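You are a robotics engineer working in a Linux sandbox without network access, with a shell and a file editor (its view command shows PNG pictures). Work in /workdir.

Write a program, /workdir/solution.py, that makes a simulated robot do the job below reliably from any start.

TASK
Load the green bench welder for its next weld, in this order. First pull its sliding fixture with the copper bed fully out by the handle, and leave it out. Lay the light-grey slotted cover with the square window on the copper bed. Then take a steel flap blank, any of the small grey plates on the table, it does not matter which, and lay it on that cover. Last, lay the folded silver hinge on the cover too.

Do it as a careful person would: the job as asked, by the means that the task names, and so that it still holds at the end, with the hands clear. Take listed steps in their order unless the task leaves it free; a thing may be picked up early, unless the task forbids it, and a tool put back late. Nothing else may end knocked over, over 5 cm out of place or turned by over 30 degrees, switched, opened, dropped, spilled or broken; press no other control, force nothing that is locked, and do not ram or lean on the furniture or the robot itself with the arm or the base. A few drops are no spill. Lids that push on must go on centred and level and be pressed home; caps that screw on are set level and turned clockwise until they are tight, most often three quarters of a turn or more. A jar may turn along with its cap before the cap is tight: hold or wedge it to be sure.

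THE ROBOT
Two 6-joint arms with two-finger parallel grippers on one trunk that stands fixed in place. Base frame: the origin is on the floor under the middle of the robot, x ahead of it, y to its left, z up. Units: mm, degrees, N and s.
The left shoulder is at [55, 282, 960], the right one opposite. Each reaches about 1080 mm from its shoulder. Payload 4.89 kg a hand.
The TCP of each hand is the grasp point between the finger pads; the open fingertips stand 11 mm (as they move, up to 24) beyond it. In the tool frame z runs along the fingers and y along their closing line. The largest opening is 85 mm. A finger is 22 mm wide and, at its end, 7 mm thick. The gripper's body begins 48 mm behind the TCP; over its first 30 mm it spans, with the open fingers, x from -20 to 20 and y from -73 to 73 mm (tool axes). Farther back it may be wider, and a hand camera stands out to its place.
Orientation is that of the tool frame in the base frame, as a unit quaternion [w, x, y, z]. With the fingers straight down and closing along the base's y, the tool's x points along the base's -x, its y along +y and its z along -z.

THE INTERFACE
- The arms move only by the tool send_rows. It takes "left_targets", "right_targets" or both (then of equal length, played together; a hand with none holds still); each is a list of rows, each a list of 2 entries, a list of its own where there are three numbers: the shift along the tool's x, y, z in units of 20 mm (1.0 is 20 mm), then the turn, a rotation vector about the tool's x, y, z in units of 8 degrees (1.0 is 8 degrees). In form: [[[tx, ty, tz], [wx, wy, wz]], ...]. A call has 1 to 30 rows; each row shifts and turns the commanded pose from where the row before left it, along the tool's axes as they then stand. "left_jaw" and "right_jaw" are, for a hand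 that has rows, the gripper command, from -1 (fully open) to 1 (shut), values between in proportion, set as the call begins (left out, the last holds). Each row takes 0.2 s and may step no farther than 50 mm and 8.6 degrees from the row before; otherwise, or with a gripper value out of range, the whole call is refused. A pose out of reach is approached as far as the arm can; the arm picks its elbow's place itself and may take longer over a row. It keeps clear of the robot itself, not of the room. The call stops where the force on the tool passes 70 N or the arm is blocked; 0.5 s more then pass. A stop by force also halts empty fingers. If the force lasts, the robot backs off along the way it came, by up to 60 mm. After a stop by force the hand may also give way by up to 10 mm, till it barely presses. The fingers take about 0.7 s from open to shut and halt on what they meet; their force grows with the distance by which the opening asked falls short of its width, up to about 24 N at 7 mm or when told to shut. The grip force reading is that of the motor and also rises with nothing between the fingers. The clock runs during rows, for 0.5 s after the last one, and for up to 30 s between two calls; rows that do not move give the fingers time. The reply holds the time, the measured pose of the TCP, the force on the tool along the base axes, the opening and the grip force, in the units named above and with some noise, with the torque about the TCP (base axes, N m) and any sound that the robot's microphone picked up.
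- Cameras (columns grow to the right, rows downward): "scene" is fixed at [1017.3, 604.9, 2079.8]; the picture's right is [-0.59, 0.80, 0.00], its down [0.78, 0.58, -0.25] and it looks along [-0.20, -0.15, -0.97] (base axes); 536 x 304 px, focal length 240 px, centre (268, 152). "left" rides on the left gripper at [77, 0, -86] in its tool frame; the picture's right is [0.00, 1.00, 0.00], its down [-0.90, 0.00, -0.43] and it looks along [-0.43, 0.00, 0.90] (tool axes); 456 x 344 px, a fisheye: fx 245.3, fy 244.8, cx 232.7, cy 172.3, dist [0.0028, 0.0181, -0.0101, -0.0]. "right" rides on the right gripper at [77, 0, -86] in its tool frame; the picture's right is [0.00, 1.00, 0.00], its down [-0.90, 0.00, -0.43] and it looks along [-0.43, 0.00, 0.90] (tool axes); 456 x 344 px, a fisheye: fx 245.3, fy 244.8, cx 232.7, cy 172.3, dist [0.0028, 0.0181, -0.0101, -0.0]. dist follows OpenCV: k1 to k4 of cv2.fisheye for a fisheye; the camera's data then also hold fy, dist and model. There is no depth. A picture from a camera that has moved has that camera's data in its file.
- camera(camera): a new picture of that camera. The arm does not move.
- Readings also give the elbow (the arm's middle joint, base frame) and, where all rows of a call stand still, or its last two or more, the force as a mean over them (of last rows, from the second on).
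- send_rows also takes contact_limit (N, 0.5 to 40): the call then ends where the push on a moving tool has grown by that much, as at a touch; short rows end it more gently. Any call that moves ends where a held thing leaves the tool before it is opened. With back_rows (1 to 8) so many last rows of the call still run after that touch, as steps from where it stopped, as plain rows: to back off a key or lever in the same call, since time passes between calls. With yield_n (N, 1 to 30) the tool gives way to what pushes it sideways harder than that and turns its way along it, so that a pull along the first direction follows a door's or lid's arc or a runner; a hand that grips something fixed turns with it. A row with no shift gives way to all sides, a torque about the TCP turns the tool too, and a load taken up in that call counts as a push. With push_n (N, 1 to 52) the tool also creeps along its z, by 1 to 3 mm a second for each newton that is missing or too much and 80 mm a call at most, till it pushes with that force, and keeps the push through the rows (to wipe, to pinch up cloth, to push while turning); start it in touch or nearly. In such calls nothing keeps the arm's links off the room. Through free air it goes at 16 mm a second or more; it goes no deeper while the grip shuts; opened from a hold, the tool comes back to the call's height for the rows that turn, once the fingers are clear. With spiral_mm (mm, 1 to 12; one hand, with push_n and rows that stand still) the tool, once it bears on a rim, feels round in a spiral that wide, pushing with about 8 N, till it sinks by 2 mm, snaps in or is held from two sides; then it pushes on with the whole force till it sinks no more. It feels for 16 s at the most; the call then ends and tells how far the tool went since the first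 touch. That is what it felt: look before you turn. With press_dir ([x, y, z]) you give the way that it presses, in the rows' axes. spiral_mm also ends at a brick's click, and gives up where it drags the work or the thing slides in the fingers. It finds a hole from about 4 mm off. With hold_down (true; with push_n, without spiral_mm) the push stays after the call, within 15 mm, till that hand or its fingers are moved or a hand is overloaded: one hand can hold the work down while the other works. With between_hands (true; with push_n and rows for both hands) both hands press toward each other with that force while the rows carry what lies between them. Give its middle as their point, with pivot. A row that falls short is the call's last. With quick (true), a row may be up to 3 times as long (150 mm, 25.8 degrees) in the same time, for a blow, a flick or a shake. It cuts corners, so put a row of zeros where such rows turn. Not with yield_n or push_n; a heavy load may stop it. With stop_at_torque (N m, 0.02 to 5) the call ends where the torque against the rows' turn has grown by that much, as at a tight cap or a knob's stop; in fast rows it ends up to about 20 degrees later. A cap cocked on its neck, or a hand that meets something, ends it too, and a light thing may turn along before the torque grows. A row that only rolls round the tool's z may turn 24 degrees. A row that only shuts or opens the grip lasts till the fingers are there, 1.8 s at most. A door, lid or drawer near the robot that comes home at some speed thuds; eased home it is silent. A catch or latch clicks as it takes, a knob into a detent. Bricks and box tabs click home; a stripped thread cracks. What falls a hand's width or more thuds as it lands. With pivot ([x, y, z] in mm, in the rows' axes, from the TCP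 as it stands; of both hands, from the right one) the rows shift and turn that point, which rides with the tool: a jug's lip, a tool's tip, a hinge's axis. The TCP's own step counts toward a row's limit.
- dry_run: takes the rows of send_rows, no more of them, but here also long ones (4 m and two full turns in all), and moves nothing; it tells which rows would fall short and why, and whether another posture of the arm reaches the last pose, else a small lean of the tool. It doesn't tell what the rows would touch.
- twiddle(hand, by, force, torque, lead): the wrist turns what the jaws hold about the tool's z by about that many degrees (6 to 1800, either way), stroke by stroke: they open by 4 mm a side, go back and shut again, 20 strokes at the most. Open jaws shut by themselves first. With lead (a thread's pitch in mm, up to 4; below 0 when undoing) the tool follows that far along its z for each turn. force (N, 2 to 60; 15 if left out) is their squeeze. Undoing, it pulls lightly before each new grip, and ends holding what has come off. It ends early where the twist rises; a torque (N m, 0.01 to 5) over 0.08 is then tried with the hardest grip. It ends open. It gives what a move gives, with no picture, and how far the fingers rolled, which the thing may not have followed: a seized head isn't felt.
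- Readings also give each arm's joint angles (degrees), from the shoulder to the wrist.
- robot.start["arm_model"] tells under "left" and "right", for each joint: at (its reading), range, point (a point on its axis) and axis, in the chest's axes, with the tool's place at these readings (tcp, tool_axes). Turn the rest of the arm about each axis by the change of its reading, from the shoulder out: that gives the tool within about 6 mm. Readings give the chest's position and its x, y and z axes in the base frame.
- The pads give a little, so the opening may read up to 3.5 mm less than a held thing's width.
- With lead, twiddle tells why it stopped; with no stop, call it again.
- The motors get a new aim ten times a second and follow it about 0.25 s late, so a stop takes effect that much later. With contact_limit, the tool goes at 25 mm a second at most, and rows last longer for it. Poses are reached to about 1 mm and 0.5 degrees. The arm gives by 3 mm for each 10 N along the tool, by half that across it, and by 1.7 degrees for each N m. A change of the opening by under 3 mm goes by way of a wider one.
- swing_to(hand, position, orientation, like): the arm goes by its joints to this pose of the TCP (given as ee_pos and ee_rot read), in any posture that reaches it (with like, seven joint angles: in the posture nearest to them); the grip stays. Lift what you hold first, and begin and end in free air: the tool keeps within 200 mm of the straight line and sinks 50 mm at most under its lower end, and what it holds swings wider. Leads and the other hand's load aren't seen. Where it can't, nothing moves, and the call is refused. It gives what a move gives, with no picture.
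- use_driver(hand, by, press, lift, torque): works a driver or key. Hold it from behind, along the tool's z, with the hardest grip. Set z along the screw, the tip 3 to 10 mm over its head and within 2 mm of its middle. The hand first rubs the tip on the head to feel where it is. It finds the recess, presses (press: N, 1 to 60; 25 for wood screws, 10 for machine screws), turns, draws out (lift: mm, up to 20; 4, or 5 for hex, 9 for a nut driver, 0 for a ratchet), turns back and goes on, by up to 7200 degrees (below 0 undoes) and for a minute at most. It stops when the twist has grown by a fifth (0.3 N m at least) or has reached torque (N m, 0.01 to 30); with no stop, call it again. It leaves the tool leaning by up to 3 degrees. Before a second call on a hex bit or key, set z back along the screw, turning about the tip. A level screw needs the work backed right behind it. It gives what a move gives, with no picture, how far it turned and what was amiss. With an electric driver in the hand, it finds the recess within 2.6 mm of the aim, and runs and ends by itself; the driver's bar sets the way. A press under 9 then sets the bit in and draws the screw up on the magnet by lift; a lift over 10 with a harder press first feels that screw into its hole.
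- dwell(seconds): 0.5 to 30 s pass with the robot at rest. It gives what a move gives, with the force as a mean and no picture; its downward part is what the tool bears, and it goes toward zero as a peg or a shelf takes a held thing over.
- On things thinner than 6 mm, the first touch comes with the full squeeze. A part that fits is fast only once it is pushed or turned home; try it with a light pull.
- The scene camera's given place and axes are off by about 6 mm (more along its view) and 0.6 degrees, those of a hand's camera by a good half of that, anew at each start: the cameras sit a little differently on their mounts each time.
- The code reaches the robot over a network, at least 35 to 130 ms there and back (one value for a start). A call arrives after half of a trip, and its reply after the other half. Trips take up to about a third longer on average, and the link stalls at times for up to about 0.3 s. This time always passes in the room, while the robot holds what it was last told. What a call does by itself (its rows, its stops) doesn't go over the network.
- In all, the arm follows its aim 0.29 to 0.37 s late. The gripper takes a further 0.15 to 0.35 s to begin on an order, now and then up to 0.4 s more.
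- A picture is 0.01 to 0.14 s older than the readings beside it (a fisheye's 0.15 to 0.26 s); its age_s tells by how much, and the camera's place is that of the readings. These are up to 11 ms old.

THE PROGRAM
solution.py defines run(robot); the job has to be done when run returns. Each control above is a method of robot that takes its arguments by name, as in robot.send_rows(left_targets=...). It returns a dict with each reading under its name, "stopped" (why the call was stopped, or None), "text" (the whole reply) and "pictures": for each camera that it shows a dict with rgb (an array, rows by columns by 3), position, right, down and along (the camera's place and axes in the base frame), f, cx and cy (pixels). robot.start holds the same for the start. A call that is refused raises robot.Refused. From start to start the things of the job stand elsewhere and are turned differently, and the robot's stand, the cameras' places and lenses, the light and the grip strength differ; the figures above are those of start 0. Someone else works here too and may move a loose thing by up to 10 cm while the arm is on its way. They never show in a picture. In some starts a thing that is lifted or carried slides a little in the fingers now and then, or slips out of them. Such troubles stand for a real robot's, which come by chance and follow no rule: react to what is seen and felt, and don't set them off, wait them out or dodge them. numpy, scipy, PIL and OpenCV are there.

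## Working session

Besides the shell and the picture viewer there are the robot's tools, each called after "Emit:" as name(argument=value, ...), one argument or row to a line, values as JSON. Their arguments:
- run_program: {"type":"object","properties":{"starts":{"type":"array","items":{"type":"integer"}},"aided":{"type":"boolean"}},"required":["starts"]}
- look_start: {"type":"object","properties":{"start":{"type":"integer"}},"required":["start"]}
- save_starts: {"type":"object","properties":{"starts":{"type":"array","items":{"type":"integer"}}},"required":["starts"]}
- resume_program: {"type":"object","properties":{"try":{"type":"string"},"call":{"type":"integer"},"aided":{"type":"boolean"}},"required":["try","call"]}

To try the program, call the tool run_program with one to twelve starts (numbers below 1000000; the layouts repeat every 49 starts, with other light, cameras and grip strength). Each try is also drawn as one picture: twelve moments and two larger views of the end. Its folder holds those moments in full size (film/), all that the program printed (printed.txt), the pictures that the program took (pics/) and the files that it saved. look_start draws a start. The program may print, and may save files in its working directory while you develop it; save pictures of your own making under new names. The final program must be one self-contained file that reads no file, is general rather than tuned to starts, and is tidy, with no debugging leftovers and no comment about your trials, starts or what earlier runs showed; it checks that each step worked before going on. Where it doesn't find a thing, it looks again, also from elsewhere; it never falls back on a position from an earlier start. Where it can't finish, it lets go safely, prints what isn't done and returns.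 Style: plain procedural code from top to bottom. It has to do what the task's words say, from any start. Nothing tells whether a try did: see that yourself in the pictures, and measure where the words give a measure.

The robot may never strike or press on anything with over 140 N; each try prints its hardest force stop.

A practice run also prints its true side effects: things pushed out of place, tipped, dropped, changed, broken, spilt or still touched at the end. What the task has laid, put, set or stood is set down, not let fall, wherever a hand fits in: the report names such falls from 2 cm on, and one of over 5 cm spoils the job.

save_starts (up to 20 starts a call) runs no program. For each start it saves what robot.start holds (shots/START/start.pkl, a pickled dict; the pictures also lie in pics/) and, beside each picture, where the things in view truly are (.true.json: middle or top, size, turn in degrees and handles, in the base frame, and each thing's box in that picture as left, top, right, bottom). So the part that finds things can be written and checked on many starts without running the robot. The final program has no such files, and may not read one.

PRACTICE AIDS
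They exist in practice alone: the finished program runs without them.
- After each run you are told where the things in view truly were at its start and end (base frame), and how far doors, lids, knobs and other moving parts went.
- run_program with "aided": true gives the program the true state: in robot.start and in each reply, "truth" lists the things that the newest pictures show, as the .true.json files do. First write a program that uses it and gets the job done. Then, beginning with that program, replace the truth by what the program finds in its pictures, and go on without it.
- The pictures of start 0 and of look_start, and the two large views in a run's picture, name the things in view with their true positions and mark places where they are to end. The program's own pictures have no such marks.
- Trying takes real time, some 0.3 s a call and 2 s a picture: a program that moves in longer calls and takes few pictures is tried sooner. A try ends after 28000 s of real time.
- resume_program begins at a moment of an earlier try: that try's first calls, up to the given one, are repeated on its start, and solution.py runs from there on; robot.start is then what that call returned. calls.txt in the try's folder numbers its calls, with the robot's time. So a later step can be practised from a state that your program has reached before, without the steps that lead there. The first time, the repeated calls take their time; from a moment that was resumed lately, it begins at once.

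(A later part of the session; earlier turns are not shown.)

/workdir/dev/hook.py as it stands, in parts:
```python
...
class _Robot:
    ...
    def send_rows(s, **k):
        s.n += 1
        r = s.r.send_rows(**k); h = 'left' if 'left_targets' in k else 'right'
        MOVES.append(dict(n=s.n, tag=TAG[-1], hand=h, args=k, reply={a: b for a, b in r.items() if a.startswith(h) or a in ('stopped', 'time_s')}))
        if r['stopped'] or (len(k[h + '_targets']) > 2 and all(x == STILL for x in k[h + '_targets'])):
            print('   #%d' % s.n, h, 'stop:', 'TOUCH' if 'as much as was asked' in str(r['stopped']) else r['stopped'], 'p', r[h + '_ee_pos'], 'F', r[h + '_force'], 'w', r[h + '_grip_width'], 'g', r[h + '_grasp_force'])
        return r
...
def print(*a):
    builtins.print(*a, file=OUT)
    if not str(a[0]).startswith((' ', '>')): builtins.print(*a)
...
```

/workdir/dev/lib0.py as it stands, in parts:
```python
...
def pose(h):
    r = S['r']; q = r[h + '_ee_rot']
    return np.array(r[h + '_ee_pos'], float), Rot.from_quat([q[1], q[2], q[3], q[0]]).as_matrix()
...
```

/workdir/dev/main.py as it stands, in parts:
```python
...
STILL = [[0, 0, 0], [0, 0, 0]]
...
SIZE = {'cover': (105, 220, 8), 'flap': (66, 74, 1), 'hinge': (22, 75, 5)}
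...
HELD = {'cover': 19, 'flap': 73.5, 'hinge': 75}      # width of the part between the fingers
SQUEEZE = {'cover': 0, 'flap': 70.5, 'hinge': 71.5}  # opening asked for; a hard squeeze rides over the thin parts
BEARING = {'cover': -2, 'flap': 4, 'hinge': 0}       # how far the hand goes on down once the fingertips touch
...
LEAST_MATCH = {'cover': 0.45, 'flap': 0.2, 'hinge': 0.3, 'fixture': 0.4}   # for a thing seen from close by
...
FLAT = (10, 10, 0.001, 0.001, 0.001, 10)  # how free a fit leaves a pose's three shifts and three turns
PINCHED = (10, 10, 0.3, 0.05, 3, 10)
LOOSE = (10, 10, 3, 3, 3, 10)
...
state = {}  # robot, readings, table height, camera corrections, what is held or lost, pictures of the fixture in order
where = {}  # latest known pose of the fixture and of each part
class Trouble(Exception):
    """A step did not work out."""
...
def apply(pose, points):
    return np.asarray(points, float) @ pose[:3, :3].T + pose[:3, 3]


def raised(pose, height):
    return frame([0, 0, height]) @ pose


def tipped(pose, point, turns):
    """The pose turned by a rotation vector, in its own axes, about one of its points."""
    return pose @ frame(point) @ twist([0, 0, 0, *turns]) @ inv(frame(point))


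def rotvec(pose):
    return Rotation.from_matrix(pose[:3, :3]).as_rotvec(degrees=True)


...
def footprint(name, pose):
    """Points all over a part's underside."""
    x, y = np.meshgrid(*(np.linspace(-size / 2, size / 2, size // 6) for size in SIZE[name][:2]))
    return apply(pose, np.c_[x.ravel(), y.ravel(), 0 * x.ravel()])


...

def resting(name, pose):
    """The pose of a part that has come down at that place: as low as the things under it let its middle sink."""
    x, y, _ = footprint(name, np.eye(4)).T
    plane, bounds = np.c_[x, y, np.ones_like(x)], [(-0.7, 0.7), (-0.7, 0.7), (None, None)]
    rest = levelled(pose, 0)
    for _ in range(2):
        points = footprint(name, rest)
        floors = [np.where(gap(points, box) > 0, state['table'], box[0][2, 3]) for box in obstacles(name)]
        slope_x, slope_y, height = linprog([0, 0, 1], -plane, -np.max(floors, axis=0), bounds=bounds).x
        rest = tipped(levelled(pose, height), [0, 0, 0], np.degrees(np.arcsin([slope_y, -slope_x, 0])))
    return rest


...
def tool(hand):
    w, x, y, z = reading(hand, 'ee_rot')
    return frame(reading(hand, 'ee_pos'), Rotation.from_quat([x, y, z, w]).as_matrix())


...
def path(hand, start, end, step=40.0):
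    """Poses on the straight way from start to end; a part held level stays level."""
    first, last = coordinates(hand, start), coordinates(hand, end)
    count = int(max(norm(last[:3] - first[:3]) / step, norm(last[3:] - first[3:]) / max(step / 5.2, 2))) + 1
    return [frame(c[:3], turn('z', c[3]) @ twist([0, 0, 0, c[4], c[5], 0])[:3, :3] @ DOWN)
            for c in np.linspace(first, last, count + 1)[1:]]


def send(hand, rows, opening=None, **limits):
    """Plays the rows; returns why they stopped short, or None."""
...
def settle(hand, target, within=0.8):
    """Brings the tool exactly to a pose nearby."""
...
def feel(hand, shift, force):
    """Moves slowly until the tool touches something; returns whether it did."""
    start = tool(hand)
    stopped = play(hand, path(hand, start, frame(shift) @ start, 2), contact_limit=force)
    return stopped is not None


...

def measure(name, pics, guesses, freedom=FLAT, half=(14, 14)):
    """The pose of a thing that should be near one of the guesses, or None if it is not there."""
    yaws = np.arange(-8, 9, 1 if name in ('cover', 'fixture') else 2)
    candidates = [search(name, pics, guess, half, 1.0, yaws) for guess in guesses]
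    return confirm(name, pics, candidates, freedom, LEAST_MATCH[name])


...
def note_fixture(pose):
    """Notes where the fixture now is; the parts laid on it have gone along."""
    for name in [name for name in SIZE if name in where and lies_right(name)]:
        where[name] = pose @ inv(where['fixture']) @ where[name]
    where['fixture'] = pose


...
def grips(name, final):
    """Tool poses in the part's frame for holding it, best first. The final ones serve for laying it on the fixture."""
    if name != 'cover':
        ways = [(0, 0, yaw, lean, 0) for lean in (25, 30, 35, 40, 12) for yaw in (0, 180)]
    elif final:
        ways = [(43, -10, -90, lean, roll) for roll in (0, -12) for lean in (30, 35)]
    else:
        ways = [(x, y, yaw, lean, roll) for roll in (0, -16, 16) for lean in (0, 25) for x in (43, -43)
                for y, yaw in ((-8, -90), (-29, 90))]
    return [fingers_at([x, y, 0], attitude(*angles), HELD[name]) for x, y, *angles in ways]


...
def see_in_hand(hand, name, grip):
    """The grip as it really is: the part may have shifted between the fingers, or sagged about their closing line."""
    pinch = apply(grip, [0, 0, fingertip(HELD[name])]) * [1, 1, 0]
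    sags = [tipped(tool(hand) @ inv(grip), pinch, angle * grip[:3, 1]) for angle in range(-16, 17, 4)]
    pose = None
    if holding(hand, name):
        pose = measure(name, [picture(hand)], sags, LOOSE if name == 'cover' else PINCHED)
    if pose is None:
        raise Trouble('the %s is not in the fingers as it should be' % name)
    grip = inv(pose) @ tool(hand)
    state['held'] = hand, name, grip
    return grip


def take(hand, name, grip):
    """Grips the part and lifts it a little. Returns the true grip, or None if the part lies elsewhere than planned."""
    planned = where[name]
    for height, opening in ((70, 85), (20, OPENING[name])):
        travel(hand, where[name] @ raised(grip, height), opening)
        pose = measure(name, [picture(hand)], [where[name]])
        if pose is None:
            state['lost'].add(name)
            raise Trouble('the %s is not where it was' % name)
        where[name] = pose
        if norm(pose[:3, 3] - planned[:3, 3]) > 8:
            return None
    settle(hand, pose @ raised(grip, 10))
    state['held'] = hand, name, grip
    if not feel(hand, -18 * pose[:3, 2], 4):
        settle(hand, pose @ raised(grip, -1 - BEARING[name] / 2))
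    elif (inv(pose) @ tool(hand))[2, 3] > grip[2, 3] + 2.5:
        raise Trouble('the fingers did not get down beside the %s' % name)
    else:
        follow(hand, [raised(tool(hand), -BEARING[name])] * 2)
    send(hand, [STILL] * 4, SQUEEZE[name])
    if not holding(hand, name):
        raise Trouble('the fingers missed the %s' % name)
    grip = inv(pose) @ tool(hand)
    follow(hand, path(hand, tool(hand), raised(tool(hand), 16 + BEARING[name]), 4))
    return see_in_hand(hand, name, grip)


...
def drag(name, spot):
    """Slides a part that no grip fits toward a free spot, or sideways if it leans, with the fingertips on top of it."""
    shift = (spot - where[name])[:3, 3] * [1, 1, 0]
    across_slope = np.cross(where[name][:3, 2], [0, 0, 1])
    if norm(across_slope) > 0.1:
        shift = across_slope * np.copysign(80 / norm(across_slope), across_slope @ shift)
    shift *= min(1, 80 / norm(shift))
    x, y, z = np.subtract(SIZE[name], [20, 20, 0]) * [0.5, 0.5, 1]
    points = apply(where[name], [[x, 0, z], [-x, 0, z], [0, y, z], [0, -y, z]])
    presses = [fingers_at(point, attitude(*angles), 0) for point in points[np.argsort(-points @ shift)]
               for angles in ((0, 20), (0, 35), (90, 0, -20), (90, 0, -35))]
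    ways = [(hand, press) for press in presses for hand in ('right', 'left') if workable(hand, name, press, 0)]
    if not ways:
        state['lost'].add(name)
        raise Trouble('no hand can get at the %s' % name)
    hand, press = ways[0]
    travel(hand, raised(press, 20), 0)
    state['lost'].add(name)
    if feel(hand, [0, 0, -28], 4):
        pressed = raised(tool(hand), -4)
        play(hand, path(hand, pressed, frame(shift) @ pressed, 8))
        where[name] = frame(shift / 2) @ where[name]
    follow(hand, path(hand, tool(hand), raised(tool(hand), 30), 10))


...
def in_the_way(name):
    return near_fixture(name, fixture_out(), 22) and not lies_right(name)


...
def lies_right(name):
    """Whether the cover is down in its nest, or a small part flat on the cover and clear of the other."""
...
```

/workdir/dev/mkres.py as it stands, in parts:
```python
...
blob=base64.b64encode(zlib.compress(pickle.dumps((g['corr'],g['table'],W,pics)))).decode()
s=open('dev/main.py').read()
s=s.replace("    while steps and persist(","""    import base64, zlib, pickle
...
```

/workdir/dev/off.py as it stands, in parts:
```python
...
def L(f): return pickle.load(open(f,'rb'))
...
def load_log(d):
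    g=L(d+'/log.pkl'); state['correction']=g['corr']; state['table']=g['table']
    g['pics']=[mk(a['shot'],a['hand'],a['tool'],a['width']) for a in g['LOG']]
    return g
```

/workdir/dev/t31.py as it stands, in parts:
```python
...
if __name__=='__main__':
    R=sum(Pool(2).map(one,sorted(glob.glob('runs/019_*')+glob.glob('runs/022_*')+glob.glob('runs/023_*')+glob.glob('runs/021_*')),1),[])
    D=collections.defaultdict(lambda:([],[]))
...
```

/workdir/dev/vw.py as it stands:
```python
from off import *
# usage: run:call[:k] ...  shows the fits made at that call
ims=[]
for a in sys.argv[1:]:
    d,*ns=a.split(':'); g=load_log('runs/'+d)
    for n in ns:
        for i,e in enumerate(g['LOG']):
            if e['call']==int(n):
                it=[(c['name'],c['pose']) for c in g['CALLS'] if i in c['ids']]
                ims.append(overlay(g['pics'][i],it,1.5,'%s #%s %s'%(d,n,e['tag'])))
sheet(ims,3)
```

```bash
cd /workdir && grep -v "fit fixture\|^> view\|^> survey\|^> calib" runs/026_start19/trace.txt | sed -n 1,90p | cut -c1-190
```

```text
  mount left True [-2.63  1.89 -1.8 ] [-0.51  0.13 -0.35] 749.80 cpu 2.1
  mount right True [ 0.26  1.11 -0.56] [ 0.04  0.57 -0.27] 749.75 cpu 4.1
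  fit cover #50 [792.19 190.2  749.75] yaw 72.63 tilt [ 0. -0.] OK match 0.85 TRUE [792.0, 190.0, 754.0] 73.0 0
  fit flap #50 [ 769.88 -219.95  749.75] yaw 0.03 tilt [ 0. -0.] OK match 0.57 TRUE [770.0, -220.0, 751.0] 0.0 0
  fit hinge #50 [733.   -59.84 749.75] yaw -69.05 tilt [0. 0.] OK match 0.70 TRUE [733.0, -60.0, 753.0] -69.0 0
> pull_fixture: #50 t=83
   #56 right stop: None p [992.8, -39.8, 787.6] F [3.3, 0.8, 2.0] w 9.3 g 22.8
   #58 right stop: TOUCH p [888.4, -39.8, 787.7] F [1.6, 0.9, 2.6] w 9.3 g 23.6
   #59 right stop: None p [888.4, -39.8, 787.7] F [-0.1, 0.3, -0.2] w 28.4 g 0.0
MOVE cover 75 mm at 105
> load:cover #64 t=134
  plan cover ['right'] ('right', 'grip', array([43.  , -7.48, 26.36]), array([ 0.  , -0.5 , -0.87]), 'goal', '[1004.55  -40.06  792.3 ] yaw -179.91 tilt [-7.  0.]')
> take:right,cover #64 t=134
  fit cover #66 [731.16 203.78 749.75] yaw 76.61 tilt [ 0. -0.] NO match -0.15 TRUE [792.0, 190.0, 754.0] 73.0 0
Trying again: the cover is not where it was
> load:cover #66 t=139
> seek:cover #66 t=139
  fit cover #69 [792.2  190.06 749.75] yaw 72.65 tilt [-0. -0.] OK match 0.86 TRUE [792.0, 190.0, 754.0] 73.0 0
  plan cover ['right'] None
> set_aside:cover #69 t=148
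  plan cover ['right', 'left'] ('left', 'grip', array([ 43.  , -19.  ,  24.09]), array([ 0.,  0., -1.]), 'goal', '[802.75 199.25 749.75] yaw -179.89 tilt [0. 0.]')
> take:left,cover #69 t=148
  fit cover #71 [792.43 189.68 749.75] yaw 72.71 tilt [ 0. -0.] OK match 0.90 TRUE [792.0, 190.0, 754.0] 73.0 0
  fit cover #73 [792.15 189.77 749.75] yaw 72.72 tilt [ 0. -0.] OK match 0.87 TRUE [792.0, 190.0, 754.0] 73.0 0
   #76 left stop: TOUCH p [824.4, 224.9, 772.9] F [-0.9, 0.1, 0.2] w 36.2 g 0.1
   #78 left stop: None p [823.2, 225.0, 774.9] F [-0.6, -0.3, -0.1] w 18.1 g 23.1
  fit cover #80 [792.85 189.69 764.28] yaw 72.68 tilt [ 0.78 -0.23] OK match 0.79 TRUE [793.0, 189.0, 768.0] 73.0 0
> carry:left,cover #80 t=164
> line_up:left,cover #82 t=174
  fit cover #83 [803.18 199.02 784.11] yaw 179.74 tilt [-0.23  0.15] OK match 0.80 TRUE [803.0, 199.0, 788.0] 180.0 1
  fit cover #86 [802.69 199.55 761.54] yaw -179.71 tilt [0.07 0.03] OK match 0.82 TRUE [803.0, 199.0, 765.0] -180.0 1
   #87 left stop: TOUCH p [759.9, 217.6, 775.0] F [0.4, 0.1, 0.5] w 18.1 g 22.7
   #88 left stop: None p [759.1, 218.1, 774.9] F [0.5, 0.4, -0.8] w 38.0 g 0.1
> load:cover #89 t=186
  plan cover ['right'] ('right', 'grip', array([43.  , -7.48, 26.36]), array([ 0.  , -0.5 , -0.87]), 'goal', '[1004.55  -40.06  792.3 ] yaw -179.91 tilt [-7.  0.]')
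> take:right,cover #89 t=186
  fit cover #92 [803.34 198.69 749.75] yaw -179.63 tilt [ 0. -0.] OK match 0.90 TRUE [803.0, 199.0, 754.0] -180.0 0
  fit cover #94 [803.01 198.69 749.75] yaw -179.58 tilt [ 0. -0.] OK match 0.88 TRUE [803.0, 199.0, 754.0] -180.0 0
   #96 right stop: TOUCH p [759.6, 205.8, 775.4] F [-0.5, 0.4, 1.6] w 36.6 g 0.5
   #98 right stop: None p [760.0, 206.7, 776.6] F [0.2, 0.0, 0.7] w 18.6 g 22.9
  fit cover #100 [801.58 196.42 764.52] yaw -179.62 tilt [ 0.01 -0.09] OK match 0.78 TRUE [802.0, 197.0, 768.0] -180.0 0
> carry:right,cover #100 t=206
   #101 right stop: stopped in row 24 (right hand): the held thing left the tool; the commanded pose is now the measured one p [960.0, -29.9, 845.6] F [-0.2, -0.6, -0.3] w 0.0 g 18.8
Trying again: stopped in row 24 (right hand): the held thing left the tool; the commanded pose is now the measured one
   #103 right stop: None p [960.1, -29.8, 854.7] F [-0.4, 0.2, 0.5] w 37.9 g 0.0
> load:cover #104 t=219
> seek:cover #104 t=219
> spot_at_fixture:cover #104 t=219
  fit cover #112 [1006.48  -38.51  791.18] yaw 177.12 tilt [ 0.05 -0.01] OK match 0.78 TRUE [1007.0, -39.0, 795.0] 177.0 0
  plan cover ['right'] ('right', 'grip', array([48.48, -7.48, 25.79]), array([-0.18, -0.5 , -0.85]), 'goal', '[1004.91  -40.04  789.76] yaw -179.89 tilt [-4.  0.]')
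> take:right,cover #112 t=235
  fit cover #114 [1006.42  -38.87  791.18] yaw 177.17 tilt [ 0.05 -0.01] OK match 0.86 TRUE [1007.0, -39.0, 795.0] 177.0 0
  fit cover #116 [1006.53  -38.39  791.18] yaw 177.06 tilt [ 0.05 -0.01] OK match 0.78 TRUE [1007.0, -39.0, 795.0] 177.0 0
   #118 right stop: TOUCH p [957.7, -28.8, 811.5] F [0.3, 0.2, 1.3] w 36.1 g 0.0
   #120 right stop: None p [957.5, -28.9, 813.7] F [-1.3, 1.0, 1.3] w 19.6 g 23.0
  fit cover #122 [1003.37  -38.23  805.02] yaw 177.19 tilt [ 0.05 -0.15] OK match 0.67 TRUE [1004.0, -38.0, 809.0] 177.0 0
> carry:right,cover #122 t=259
> seat_cover:right #123 t=262
> line_up:right,cover #123 t=262
  fit cover #124 [1005.85  -40.6   819.9 ] yaw -179.66 tilt [-4.2   0.03] OK match 0.76 TRUE [1006.0, -40.0, 824.0] -180.0 4
  fit cover #128 [1007.34  -37.58  805.26] yaw -179.62 tilt [-4.16 -2.42] OK match 0.76 TRUE [1008.0, -37.0, 809.0] -180.0 5
   #129 right stop: TOUCH p [959.3, -30.9, 815.2] F [-0.1, -0.5, 0.5] w 19.6 g 22.6
   #133 right stop: TOUCH p [959.0, -32.1, 814.7] F [-0.7, -0.6, 0.3] w 19.6 g 22.7
   #136 right stop: None p [956.4, -32.2, 815.1] F [-0.2, 1.0, 0.2] w 37.9 g 0.1
  fit cover #141 [1004.57  -38.69  790.36] yaw -179.25 tilt [ 2.63 -1.1 ] OK match 0.86 TRUE [1005.0, -39.0, 795.0] -179.0 3
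> load:cover #141 t=290
> set_aside:cover #141 t=290
  plan cover ['right', 'left'] None
> drag:cover #141 t=290
   #144 left stop: TOUCH p [999.1, 61.2, 824.8] F [1.3, -0.7, 1.7] w 0.0 g 12.4
> load:cover #146 t=310
> seek:cover #146 t=310
> spot_at_fixture:cover #146 t=310
  fit cover #155 [990.5  -22.21 791.47] yaw -174.00 tilt [ 2.57 -1.4 ] OK match 0.75 TRUE [991.0, -22.0, 795.0] -174.0 3
> set_aside:cover #155 t=330
  plan cover ['right', 'left'] None
> drag:cover #155 t=330
> load:cover #159 t=354
> seek:cover #159 t=354
> spot_at_fixture:cover #159 t=354
  fit cover #168 [990.48 -22.17 791.43] yaw -174.04 tilt [ 2.61 -1.44] OK match 0.77 TRUE [991.0, -22.0, 795.0] -174.0 3
> set_aside:cover #168 t=375
  plan cover ['right', 'left'] None
> drag:cover #168 t=375
> load:cover #172 t=400
> seek:cover #172 t=400
> spot_at_fixture:cover #172 t=400
  fit cover #181 [990.61 -22.02 791.3 ] yaw -173.99 tilt [ 2.55 -1.51] OK match 0.76 TRUE [991.0, -22.0, 795.0] -174.0 3
> set_aside:cover #181 t=421
  plan cover ['right', 'left'] None
```

```bash
cd /workdir && python3 dev/vw.py 026_start17:102:109 026_start19:100 && cat > dev/t32.py <<'E'
from off import *
import glob
for d in sorted(glob.glob('runs/019_*')+glob.glob('runs/02[0-36]_*')):
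    g=L(d+'/log.pkl'); prev=None; out=[]
    for c in g['CALLS']:
        e=g['LOG'][c['ids'][0]]; tag=c['tag'][-1]
        if c['name']!=sys.argv[1] or abs(e['width']-HELD[c['name']])>3.5: continue
        G=inv(e['tool'])@c['pose']
        if tag.startswith('take'): prev=G
        elif tag.startswith('line_up') and prev is not None:
            D=inv(prev)@G; f=[m for m in g['MOVES'] if m['n']<e['call']][-1]['reply'][e['hand']+'_grasp_force']
            out.append('%s g%.0f %s%s'%(e['hand'][0],f,np.round(D[:3,3],0).astype(int).tolist(),np.round(rotvec(D),0).astype(int).tolist())); prev=None
    print(d[5:],' | '.join(out).replace(', ',' '))
E
python3 dev/t32.py cover
```

```text
019_start10 l g39 [0 0 0][0 0 0] | r g38 [0 0 0][0 0 0]
019_start12 l g33 [0 0 0][0 0 0] | r g33 [0 0 0][0 0 0]
019_start3 r g31 [0 0 0][0 0 0]
019_start9 r g37 [0 0 0][0 0 0]
020_start14 l g24 [0 0 0][1 -1 0] | r g24 [0 0 0][0 0 0] | r g24 [0 -1 0][0 0 0]
020_start16 
020_start18 l g27 [0 0 0][1 0 0]
020_start20 
021_start16 
021_start18 l g27 [0 0 0][1 0 0]
021_start20 l g22 [0 0 0][0 0 0]
021_start24 l g44 [0 0 0][0 0 0] | r g44 [0 0 0][0 0 0]
022_start16 
022_start18 l g27 [0 0 0][0 0 0] | l g26 [0 0 0][-1 0 0] | l g27 [0 0 0][0 0 0] | r g27 [0 0 0][0 0 0]
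022_start20 l g23 [0 0 -3][-3 -1 0] | r g23 [0 0 0][0 0 0] | r g22 [0 0 0][0 0 0] | r g23 [-1 -1 0][0 0 0]
022_start24 l g44 [0 0 0][0 0 0] | r g44 [0 0 0][0 0 0] | r g44 [0 0 0][0 0 0]
023_start14 l g24 [0 0 0][0 -1 0] | r g24 [0 0 0][0 0 0]
023_start16 r g26 [3 4 -8][-9 -4 -6]
023_start18 l g26 [0 0 0][0 0 0] | l g27 [0 0 0][0 0 0] | r g27 [0 0 0][1 0 0]
026_start17 
026_start19 l g22 [0 0 0][0 0 0] | r g23 [0 0 0][0 0 0]
026_start21 l g37 [0 0 0][0 0 0] | r g37 [0 0 0][0 0 0]
026_start22 l g27 [0 0 0][0 0 0] | r g27 [0 0 0][0 0 0]
026_start23 r g38 [0 0 0][0 0 0]
026_start25 r g25 [0 0 0][0 0 0]
```

View /workdir/dev/a.png

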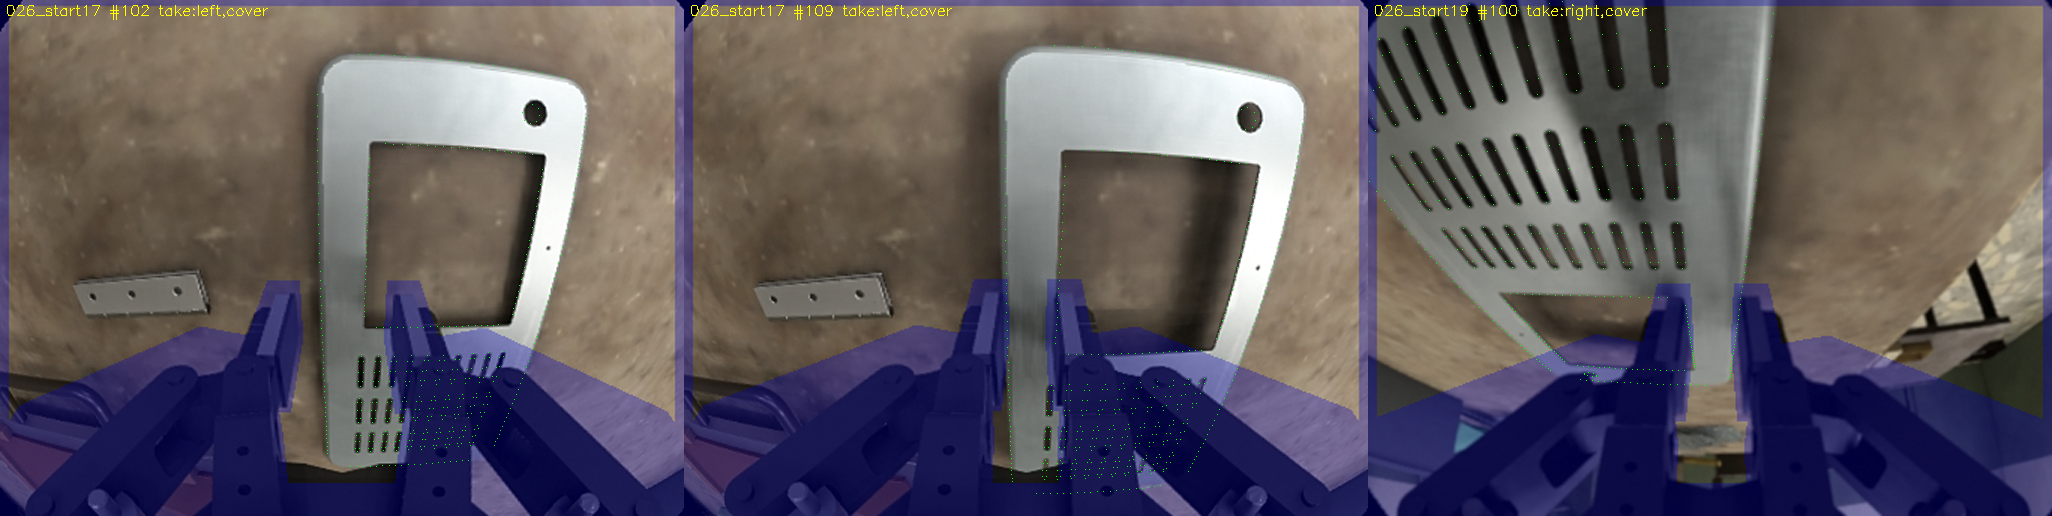

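```bash
cd /workdir && python3 - <<'E'
import sys; sys.path.insert(0,'dev')
from off import *
g=L('runs/026_start19/log.pkl')
for m in g['MOVES']:
    if 142<=m['n']<=146 or 156<=m['n']<=159 or 129<=m['n']<=136:
        h=m['hand']; r=m['reply']; print(m['n'],m['tag'],h,len(m['args'][h+'_targets']),r[h+'_ee_pos'],r[h+'_ee_rot'],r[h+'_force'],str(r['stopped'])[:30])
E
grep -v "fit fixture\|^> view\|^> survey\|^> calib" runs/026_start19/trace.txt | sed -n 91,140p | cut -c1-170
```

```text
129 seat_cover:right right 11 [959.3, -30.9, 815.2] [-0.289, 0.696, -0.649, -0.101] [-0.1, -0.5, 0.5] stopped in row 7 (right hand):
130 seat_cover:right right 5 [958.3, -36.0, 814.9] [-0.289, 0.697, -0.648, -0.102] [-0.3, 3.6, -0.6] None
131 seat_cover:right right 2 [959.0, -33.3, 815.0] [-0.289, 0.696, -0.65, -0.101] [-1.2, -1.1, 0.3] None
132 seat_cover:right right 3 [959.3, -32.2, 814.9] [-0.275, 0.701, -0.651, -0.091] [-1.0, 1.5, 3.2] None
133 seat_cover:right right 11 [959.0, -32.1, 814.7] [-0.275, 0.701, -0.652, -0.09] [-0.7, -0.6, 0.3] stopped in row 3 (right hand):
134 seat_cover:right right 5 [953.0, -32.9, 814.5] [-0.274, 0.702, -0.651, -0.091] [-0.5, -0.3, -1.2] None
135 seat_cover:right right 2 [956.4, -32.2, 815.2] [-0.274, 0.702, -0.651, -0.091] [-1.6, -0.4, -1.1] None
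136 load:cover right 3 [956.4, -32.2, 815.1] [-0.274, 0.702, -0.651, -0.091] [-0.2, 1.0, 0.2] None
142 drag:cover right 18 [540.6, -517.1, 980.0] [0.003, 0.001, 1.0, -0.001] [-0.2, 0.5, 0.2] None
143 drag:cover left 20 [998.4, 60.3, 846.5] [0.3, 0.002, 0.954, 0.0] [-0.5, -0.3, -0.3] None
144 drag:cover left 16 [999.1, 61.2, 824.8] [0.301, 0.002, 0.954, 0.0] [1.3, -0.7, 1.7] stopped in row 16 (left hand):
145 drag:cover left 11 [935.3, 109.0, 820.8] [0.301, 0.002, 0.954, 0.0] [0.5, 0.5, -0.3] None
146 drag:cover left 5 [934.8, 108.3, 850.1] [0.301, 0.002, 0.954, 0.0] [-0.3, -0.7, 0.3] None
156 drag:cover right 18 [540.9, -517.9, 979.9] [0.0, 0.002, 1.0, -0.004] [-0.5, 0.0, 0.4] None
157 drag:cover left 19 [981.7, 77.2, 848.0] [0.173, -0.002, 0.985, 0.0] [0.0, -0.5, 1.2] None
158 drag:cover left 16 [982.2, 76.7, 820.9] [0.174, -0.002, 0.985, 0.0] [0.0, 1.3, 3.4] None
159 drag:cover left 5 [982.4, 76.7, 849.2] [0.173, -0.003, 0.985, 0.0] [-0.4, 0.1, 0.2] None
> drag:cover #181 t=421
> load:cover #185 t=445
> seek:cover #185 t=445
> spot_at_fixture:cover #185 t=445
  fit cover #194 [990.46 -22.22 791.43] yaw -174.02 tilt [ 2.61 -1.42] OK match 0.76 TRUE [991.0, -22.0, 795.0] -174.0 3
> set_aside:cover #194 t=466
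  plan cover ['right', 'left'] None
> drag:cover #194 t=466
> load:cover #198 t=490
> seek:cover #198 t=490
> spot_at_fixture:cover #198 t=490
  fit cover #207 [990.4  -22.19 791.43] yaw -173.96 tilt [ 2.54 -1.47] OK match 0.74 TRUE [991.0, -22.0, 795.0] -174.0 3
> set_aside:cover #207 t=511
  plan cover ['right', 'left'] None
> drag:cover #207 t=511
   #210 left stop: TOUCH p [985.5, 75.3, 821.2] F [0.4, -0.1, 0.6] w 0.0 g 18.9
> load:cover #212 t=542
> seek:cover #212 t=542
> spot_at_fixture:cover #212 t=542
  fit cover #221 [985.43   4.62 788.28] yaw -158.84 tilt [-2.82 -0.09] OK match 0.82 TRUE [985.0, 5.0, 793.0] -159.0 3
> set_aside:cover #221 t=563
  plan cover ['right', 'left'] ('left', 'grip', array([ 43.  , -29.21,  26.48]), array([ 0.  ,  0.42, -0.91]), 'goal', '[802.93 109.25 749.75] yaw -179.89 tilt [0. 0.]')
> take:left,cover #221 t=563
  fit cover #224 [985.4    4.88 788.28] yaw -158.88 tilt [-2.82 -0.09] OK match 0.88 TRUE [985.0, 5.0, 793.0] -159.0 3
  fit cover #226 [985.61   3.9  788.27] yaw -158.91 tilt [-2.82 -0.09] OK match 0.84 TRUE [985.0, 5.0, 793.0] -159.0 3
   #230 left stop: TOUCH p [934.4, 15.2, 810.2] F [1.4, 0.1, 0.3] w 36.4 g 0.1
   #232 left stop: None p [934.3, 15.2, 811.6] F [-0.3, 0.7, 0.1] w 18.3 g 22.1
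  fit cover #234 [985.63   5.36 803.25] yaw -158.92 tilt [-2.99 -0.18] NO match 0.39 TRUE [986.0, 4.0, 807.0] -159.0 3
Trying again: the cover is not in the fingers as it should be
   #235 left stop: TOUCH p [934.5, 15.2, 811.1] F [0.0, -0.6, 0.8] w 18.3 g 22.9
   #236 left stop: None p [934.5, 15.2, 811.0] F [0.1, -0.2, -0.2] w 37.8 g 0.1
> load:cover #237 t=609
> seek:cover #237 t=609
> spot_at_fixture:cover #237 t=609
  fit cover #246 [986.75   4.4  788.82] yaw -159.12 tilt [-2.78 -0.1 ] OK match 0.80 TRUE [987.0, 4.0, 793.0] -159.0 3
> set_aside:cover #246 t=630
  plan cover ['right', 'left'] ('left', 'grip', array([ 43.  , -29.21,  26.48]), array([ 0.  ,  0.42, -0.91]), 'goal', '[802.93 109.25 749.75] yaw -179.89 tilt [0. 0.]')
> take:left,cover #246 t=630
  fit cover #249 [985.59   5.74 788.8 ] yaw -159.11 tilt [-2.78 -0.1 ] OK match 0.86 TRUE [987.0, 4.0, 793.0] -159.0 3
  fit cover #251 [986.49   4.65 788.82] yaw -159.10 tilt [-2.78 -0.1 ] OK match 0.85 TRUE [987.0, 4.0, 793.0] -159.0 3
   #255 left stop: TOUCH p [935.5, 16.6, 810.4] F [-0.5, -0.5, 0.9] w 35.9 g 0.2
   #257 left stop: None p [935.3, 16.5, 812.2] F [0.4, 0.4, 0.2] w 18.4 g 23.4
  fit cover #259 [987.46   3.71 803.85] yaw -159.17 tilt [-3.24  0.23] NO match 0.38 TRUE [988.0, 4.0, 807.0] -159.0 3
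Trying again: the cover is not in the fingers as it should be
   #260 left stop: TOUCH p [935.6, 16.2, 811.8] F [1.7, -0.6, -0.1] w 18.4 g 22.5
   #261 left stop: None p [935.6, 16.6, 812.2] F [-0.1, 0.2, -0.6] w 38.1 g 0.0
Not done: lay the cover on the copper bed; lay a flap blank on the cover; lay the hinge on the cover; confirm that the flap blank still lies on the cover
```

```bash
cd /workdir && python3 - <<'E'
s=open('dev/main.py').read()
def rep(a,b,n=1):
    global s
    assert s.count(a)==n,(s.count(a),a)
    s=s.replace(a,b)
rep('''    if not feel(hand, -18 * pose[:3, 2], 4):
        settle(hand, pose @ raised(grip, -1 - BEARING[name] / 2))
    elif (inv(pose) @ tool(hand))[2, 3] > grip[2, 3] + 2.5:
        raise Trouble('the fingers did not get down beside the %s' % name)
    else:
        follow(hand, [raised(tool(hand), -BEARING[name])] * 2)
''','''    touched = feel(hand, -18 * pose[:3, 2], 4)
    depth = grip[2, 3] - (inv(pose) @ tool(hand))[2, 3]
    if depth < -2.5:
        raise Trouble('the fingers did not get down beside the %s' % name)
    if touched and depth < 4.5 + BEARING[name]:
        follow(hand, [raised(tool(hand), -BEARING[name])] * 2)
    else:  # nothing lies under the fingertips, so they go to the level of the part's underside
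        settle(hand, pose @ raised(grip, -1 - BEARING[name] / 2))
''')
rep('''def measure(name, pics, guesses, freedom=FLAT, half=(14, 14)):''','''def measure(name, pics, guesses, freedom=FLAT, half=(14, 14), least=None):''')
rep("freedom, LEAST_MATCH[name])","freedom, least or LEAST_MATCH[name])")
rep("sags, LOOSE if name == 'cover' else PINCHED)","sags, LOOSE if name == 'cover' else PINCHED, least=0.2)")
rep('''def resting(name, pose):''','''def rides(name):
    """Whether the part lies on top of the fixture, clear of the handle, and so goes along with it."""
    points = apply(inv(where['fixture']), footprint(name, where[name]))
    return points[:, 0].min() > -90 and points[:, 2].min() > -8


def resting(name, pose):''')
rep('''    """Notes where the fixture now is; the parts laid on it have gone along."""
    for name in [name for name in SIZE if name in where and lies_right(name)]:
        where[name] = pose @ inv(where['fixture']) @ where[name]
''','''    """Notes where the fixture now is, and with it the parts that lie on it."""
    for name in SIZE:
        if name in where and rides(name):
            where[name] = pose @ inv(where['fixture']) @ where[name]
''')
rep("and not lies_right(name)\n","and not rides(name)\n")
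rep('''    elif final:
        ways = [(43, -10, -90, lean, roll) for roll in (0, -12) for lean in (30, 35)]
    else:
        ways = [(x, y, yaw, lean, roll) for roll in (0, -16, 16) for lean in (0, 25) for x in (43, -43)
                for y, yaw in ((-8, -90), (-29, 90))]
''','''    else:
        ways = [(43, -10, -90, lean, roll) for roll in (0, -12) for lean in (30, 35)]
        if not final:
            ways = [(x, y, yaw, lean, roll) for roll in (0, -16, 16) for lean in (0, 25) for x in (43, -43)
                    for y, yaw in ((-8, -90), (-29, 90))] + ways
''')
rep("if feel(hand, [0, 0, -28], 4):","if feel(hand, [0, 0, -35], 4):")
open('dev/main.py','w').write(s)
E
cat > dev/drops2.py <<'E'


# ======== induced drops over the fixture ========
DROPS = {'cover': 3, 'flap': 1, 'hinge': 1}
_follow = follow
def follow(hand, poses, opening=None):
    global RNG
    if TAG[-1].startswith('carry') and DROPS[state['held'][1]]:
        _, name, grip = state['held']
        if 'RNG' not in globals(): RNG = np.random.default_rng(int(state['table'] * 1e4) % 100000)
        F = where['fixture']
        if (poses[-1] @ inv(grip))[2, 3] > F[2, 3]:
            dense = [q for a, b in zip([tool(hand)] + poses, poses) for q in path(hand, a, b, 4)]
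            DROPS[name] -= 1
            end = poses[-1][:2, 3]; back = RNG.choice([0, RNG.uniform(0, 30), RNG.uniform(30, 110)]) if name == 'cover' else RNG.uniform(0, 110)
            k = max(i for i, q in enumerate(dense) if norm(q[:2, 3] - end) >= back or i == 0)
            p = dense[k]; j = int(np.argmin([norm(q[:3, 3] - p[:3, 3]) for q in poses]))
            p = tipped(p @ inv(grip), [43, -10, 0] if name == 'cover' else [0, 0, 0], RNG.normal(0, 1, 3) * [4, 0, 2]) @ grip
            _follow(hand, poses[:max(j - 1, 0)] + path(hand, poses[max(j - 2, 0)], p, 20))
            print('DROP', name, apply(inv(F), (p @ inv(grip))[:3, 3]))
            send(hand, [STILL] * 2, HELD[name] + 7)
            send(hand, [STILL] * 2, SQUEEZE[name])
            _follow(hand, path(hand, tool(hand), dense[min(len(dense) - 1, k + 4)], 20))
            raise Trouble('induced drop')
    return _follow(hand, poses, opening)
E
sed -n '/^_seek = seek/,$p' dev/drops.py >> dev/drops2.py
python3 dev/t27.py 10 && cat dev/main.py dev/hook.py dev/drops2.py > solution.py
```

```text
known fail 0 of 35 [('| cL cR fR hR', 22), ('| cR fR hR', 6), ('| cR cR fR hR', 3), ('hR | cL cR fR hR', 2), ('cL | cR fR hR', 1), ('hR | cR fR hR', 1)]
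random fail 0 of 10 [('| cL cR fR hR', 5), ('| cR fR hR', 4), ('cL | cR fR hR', 1)]
moved fail 0 of 10 [('| cL cR fR hR', 5), ('hR | cL cR fR hR', 3), ('| cR fR hR', 2)]
```

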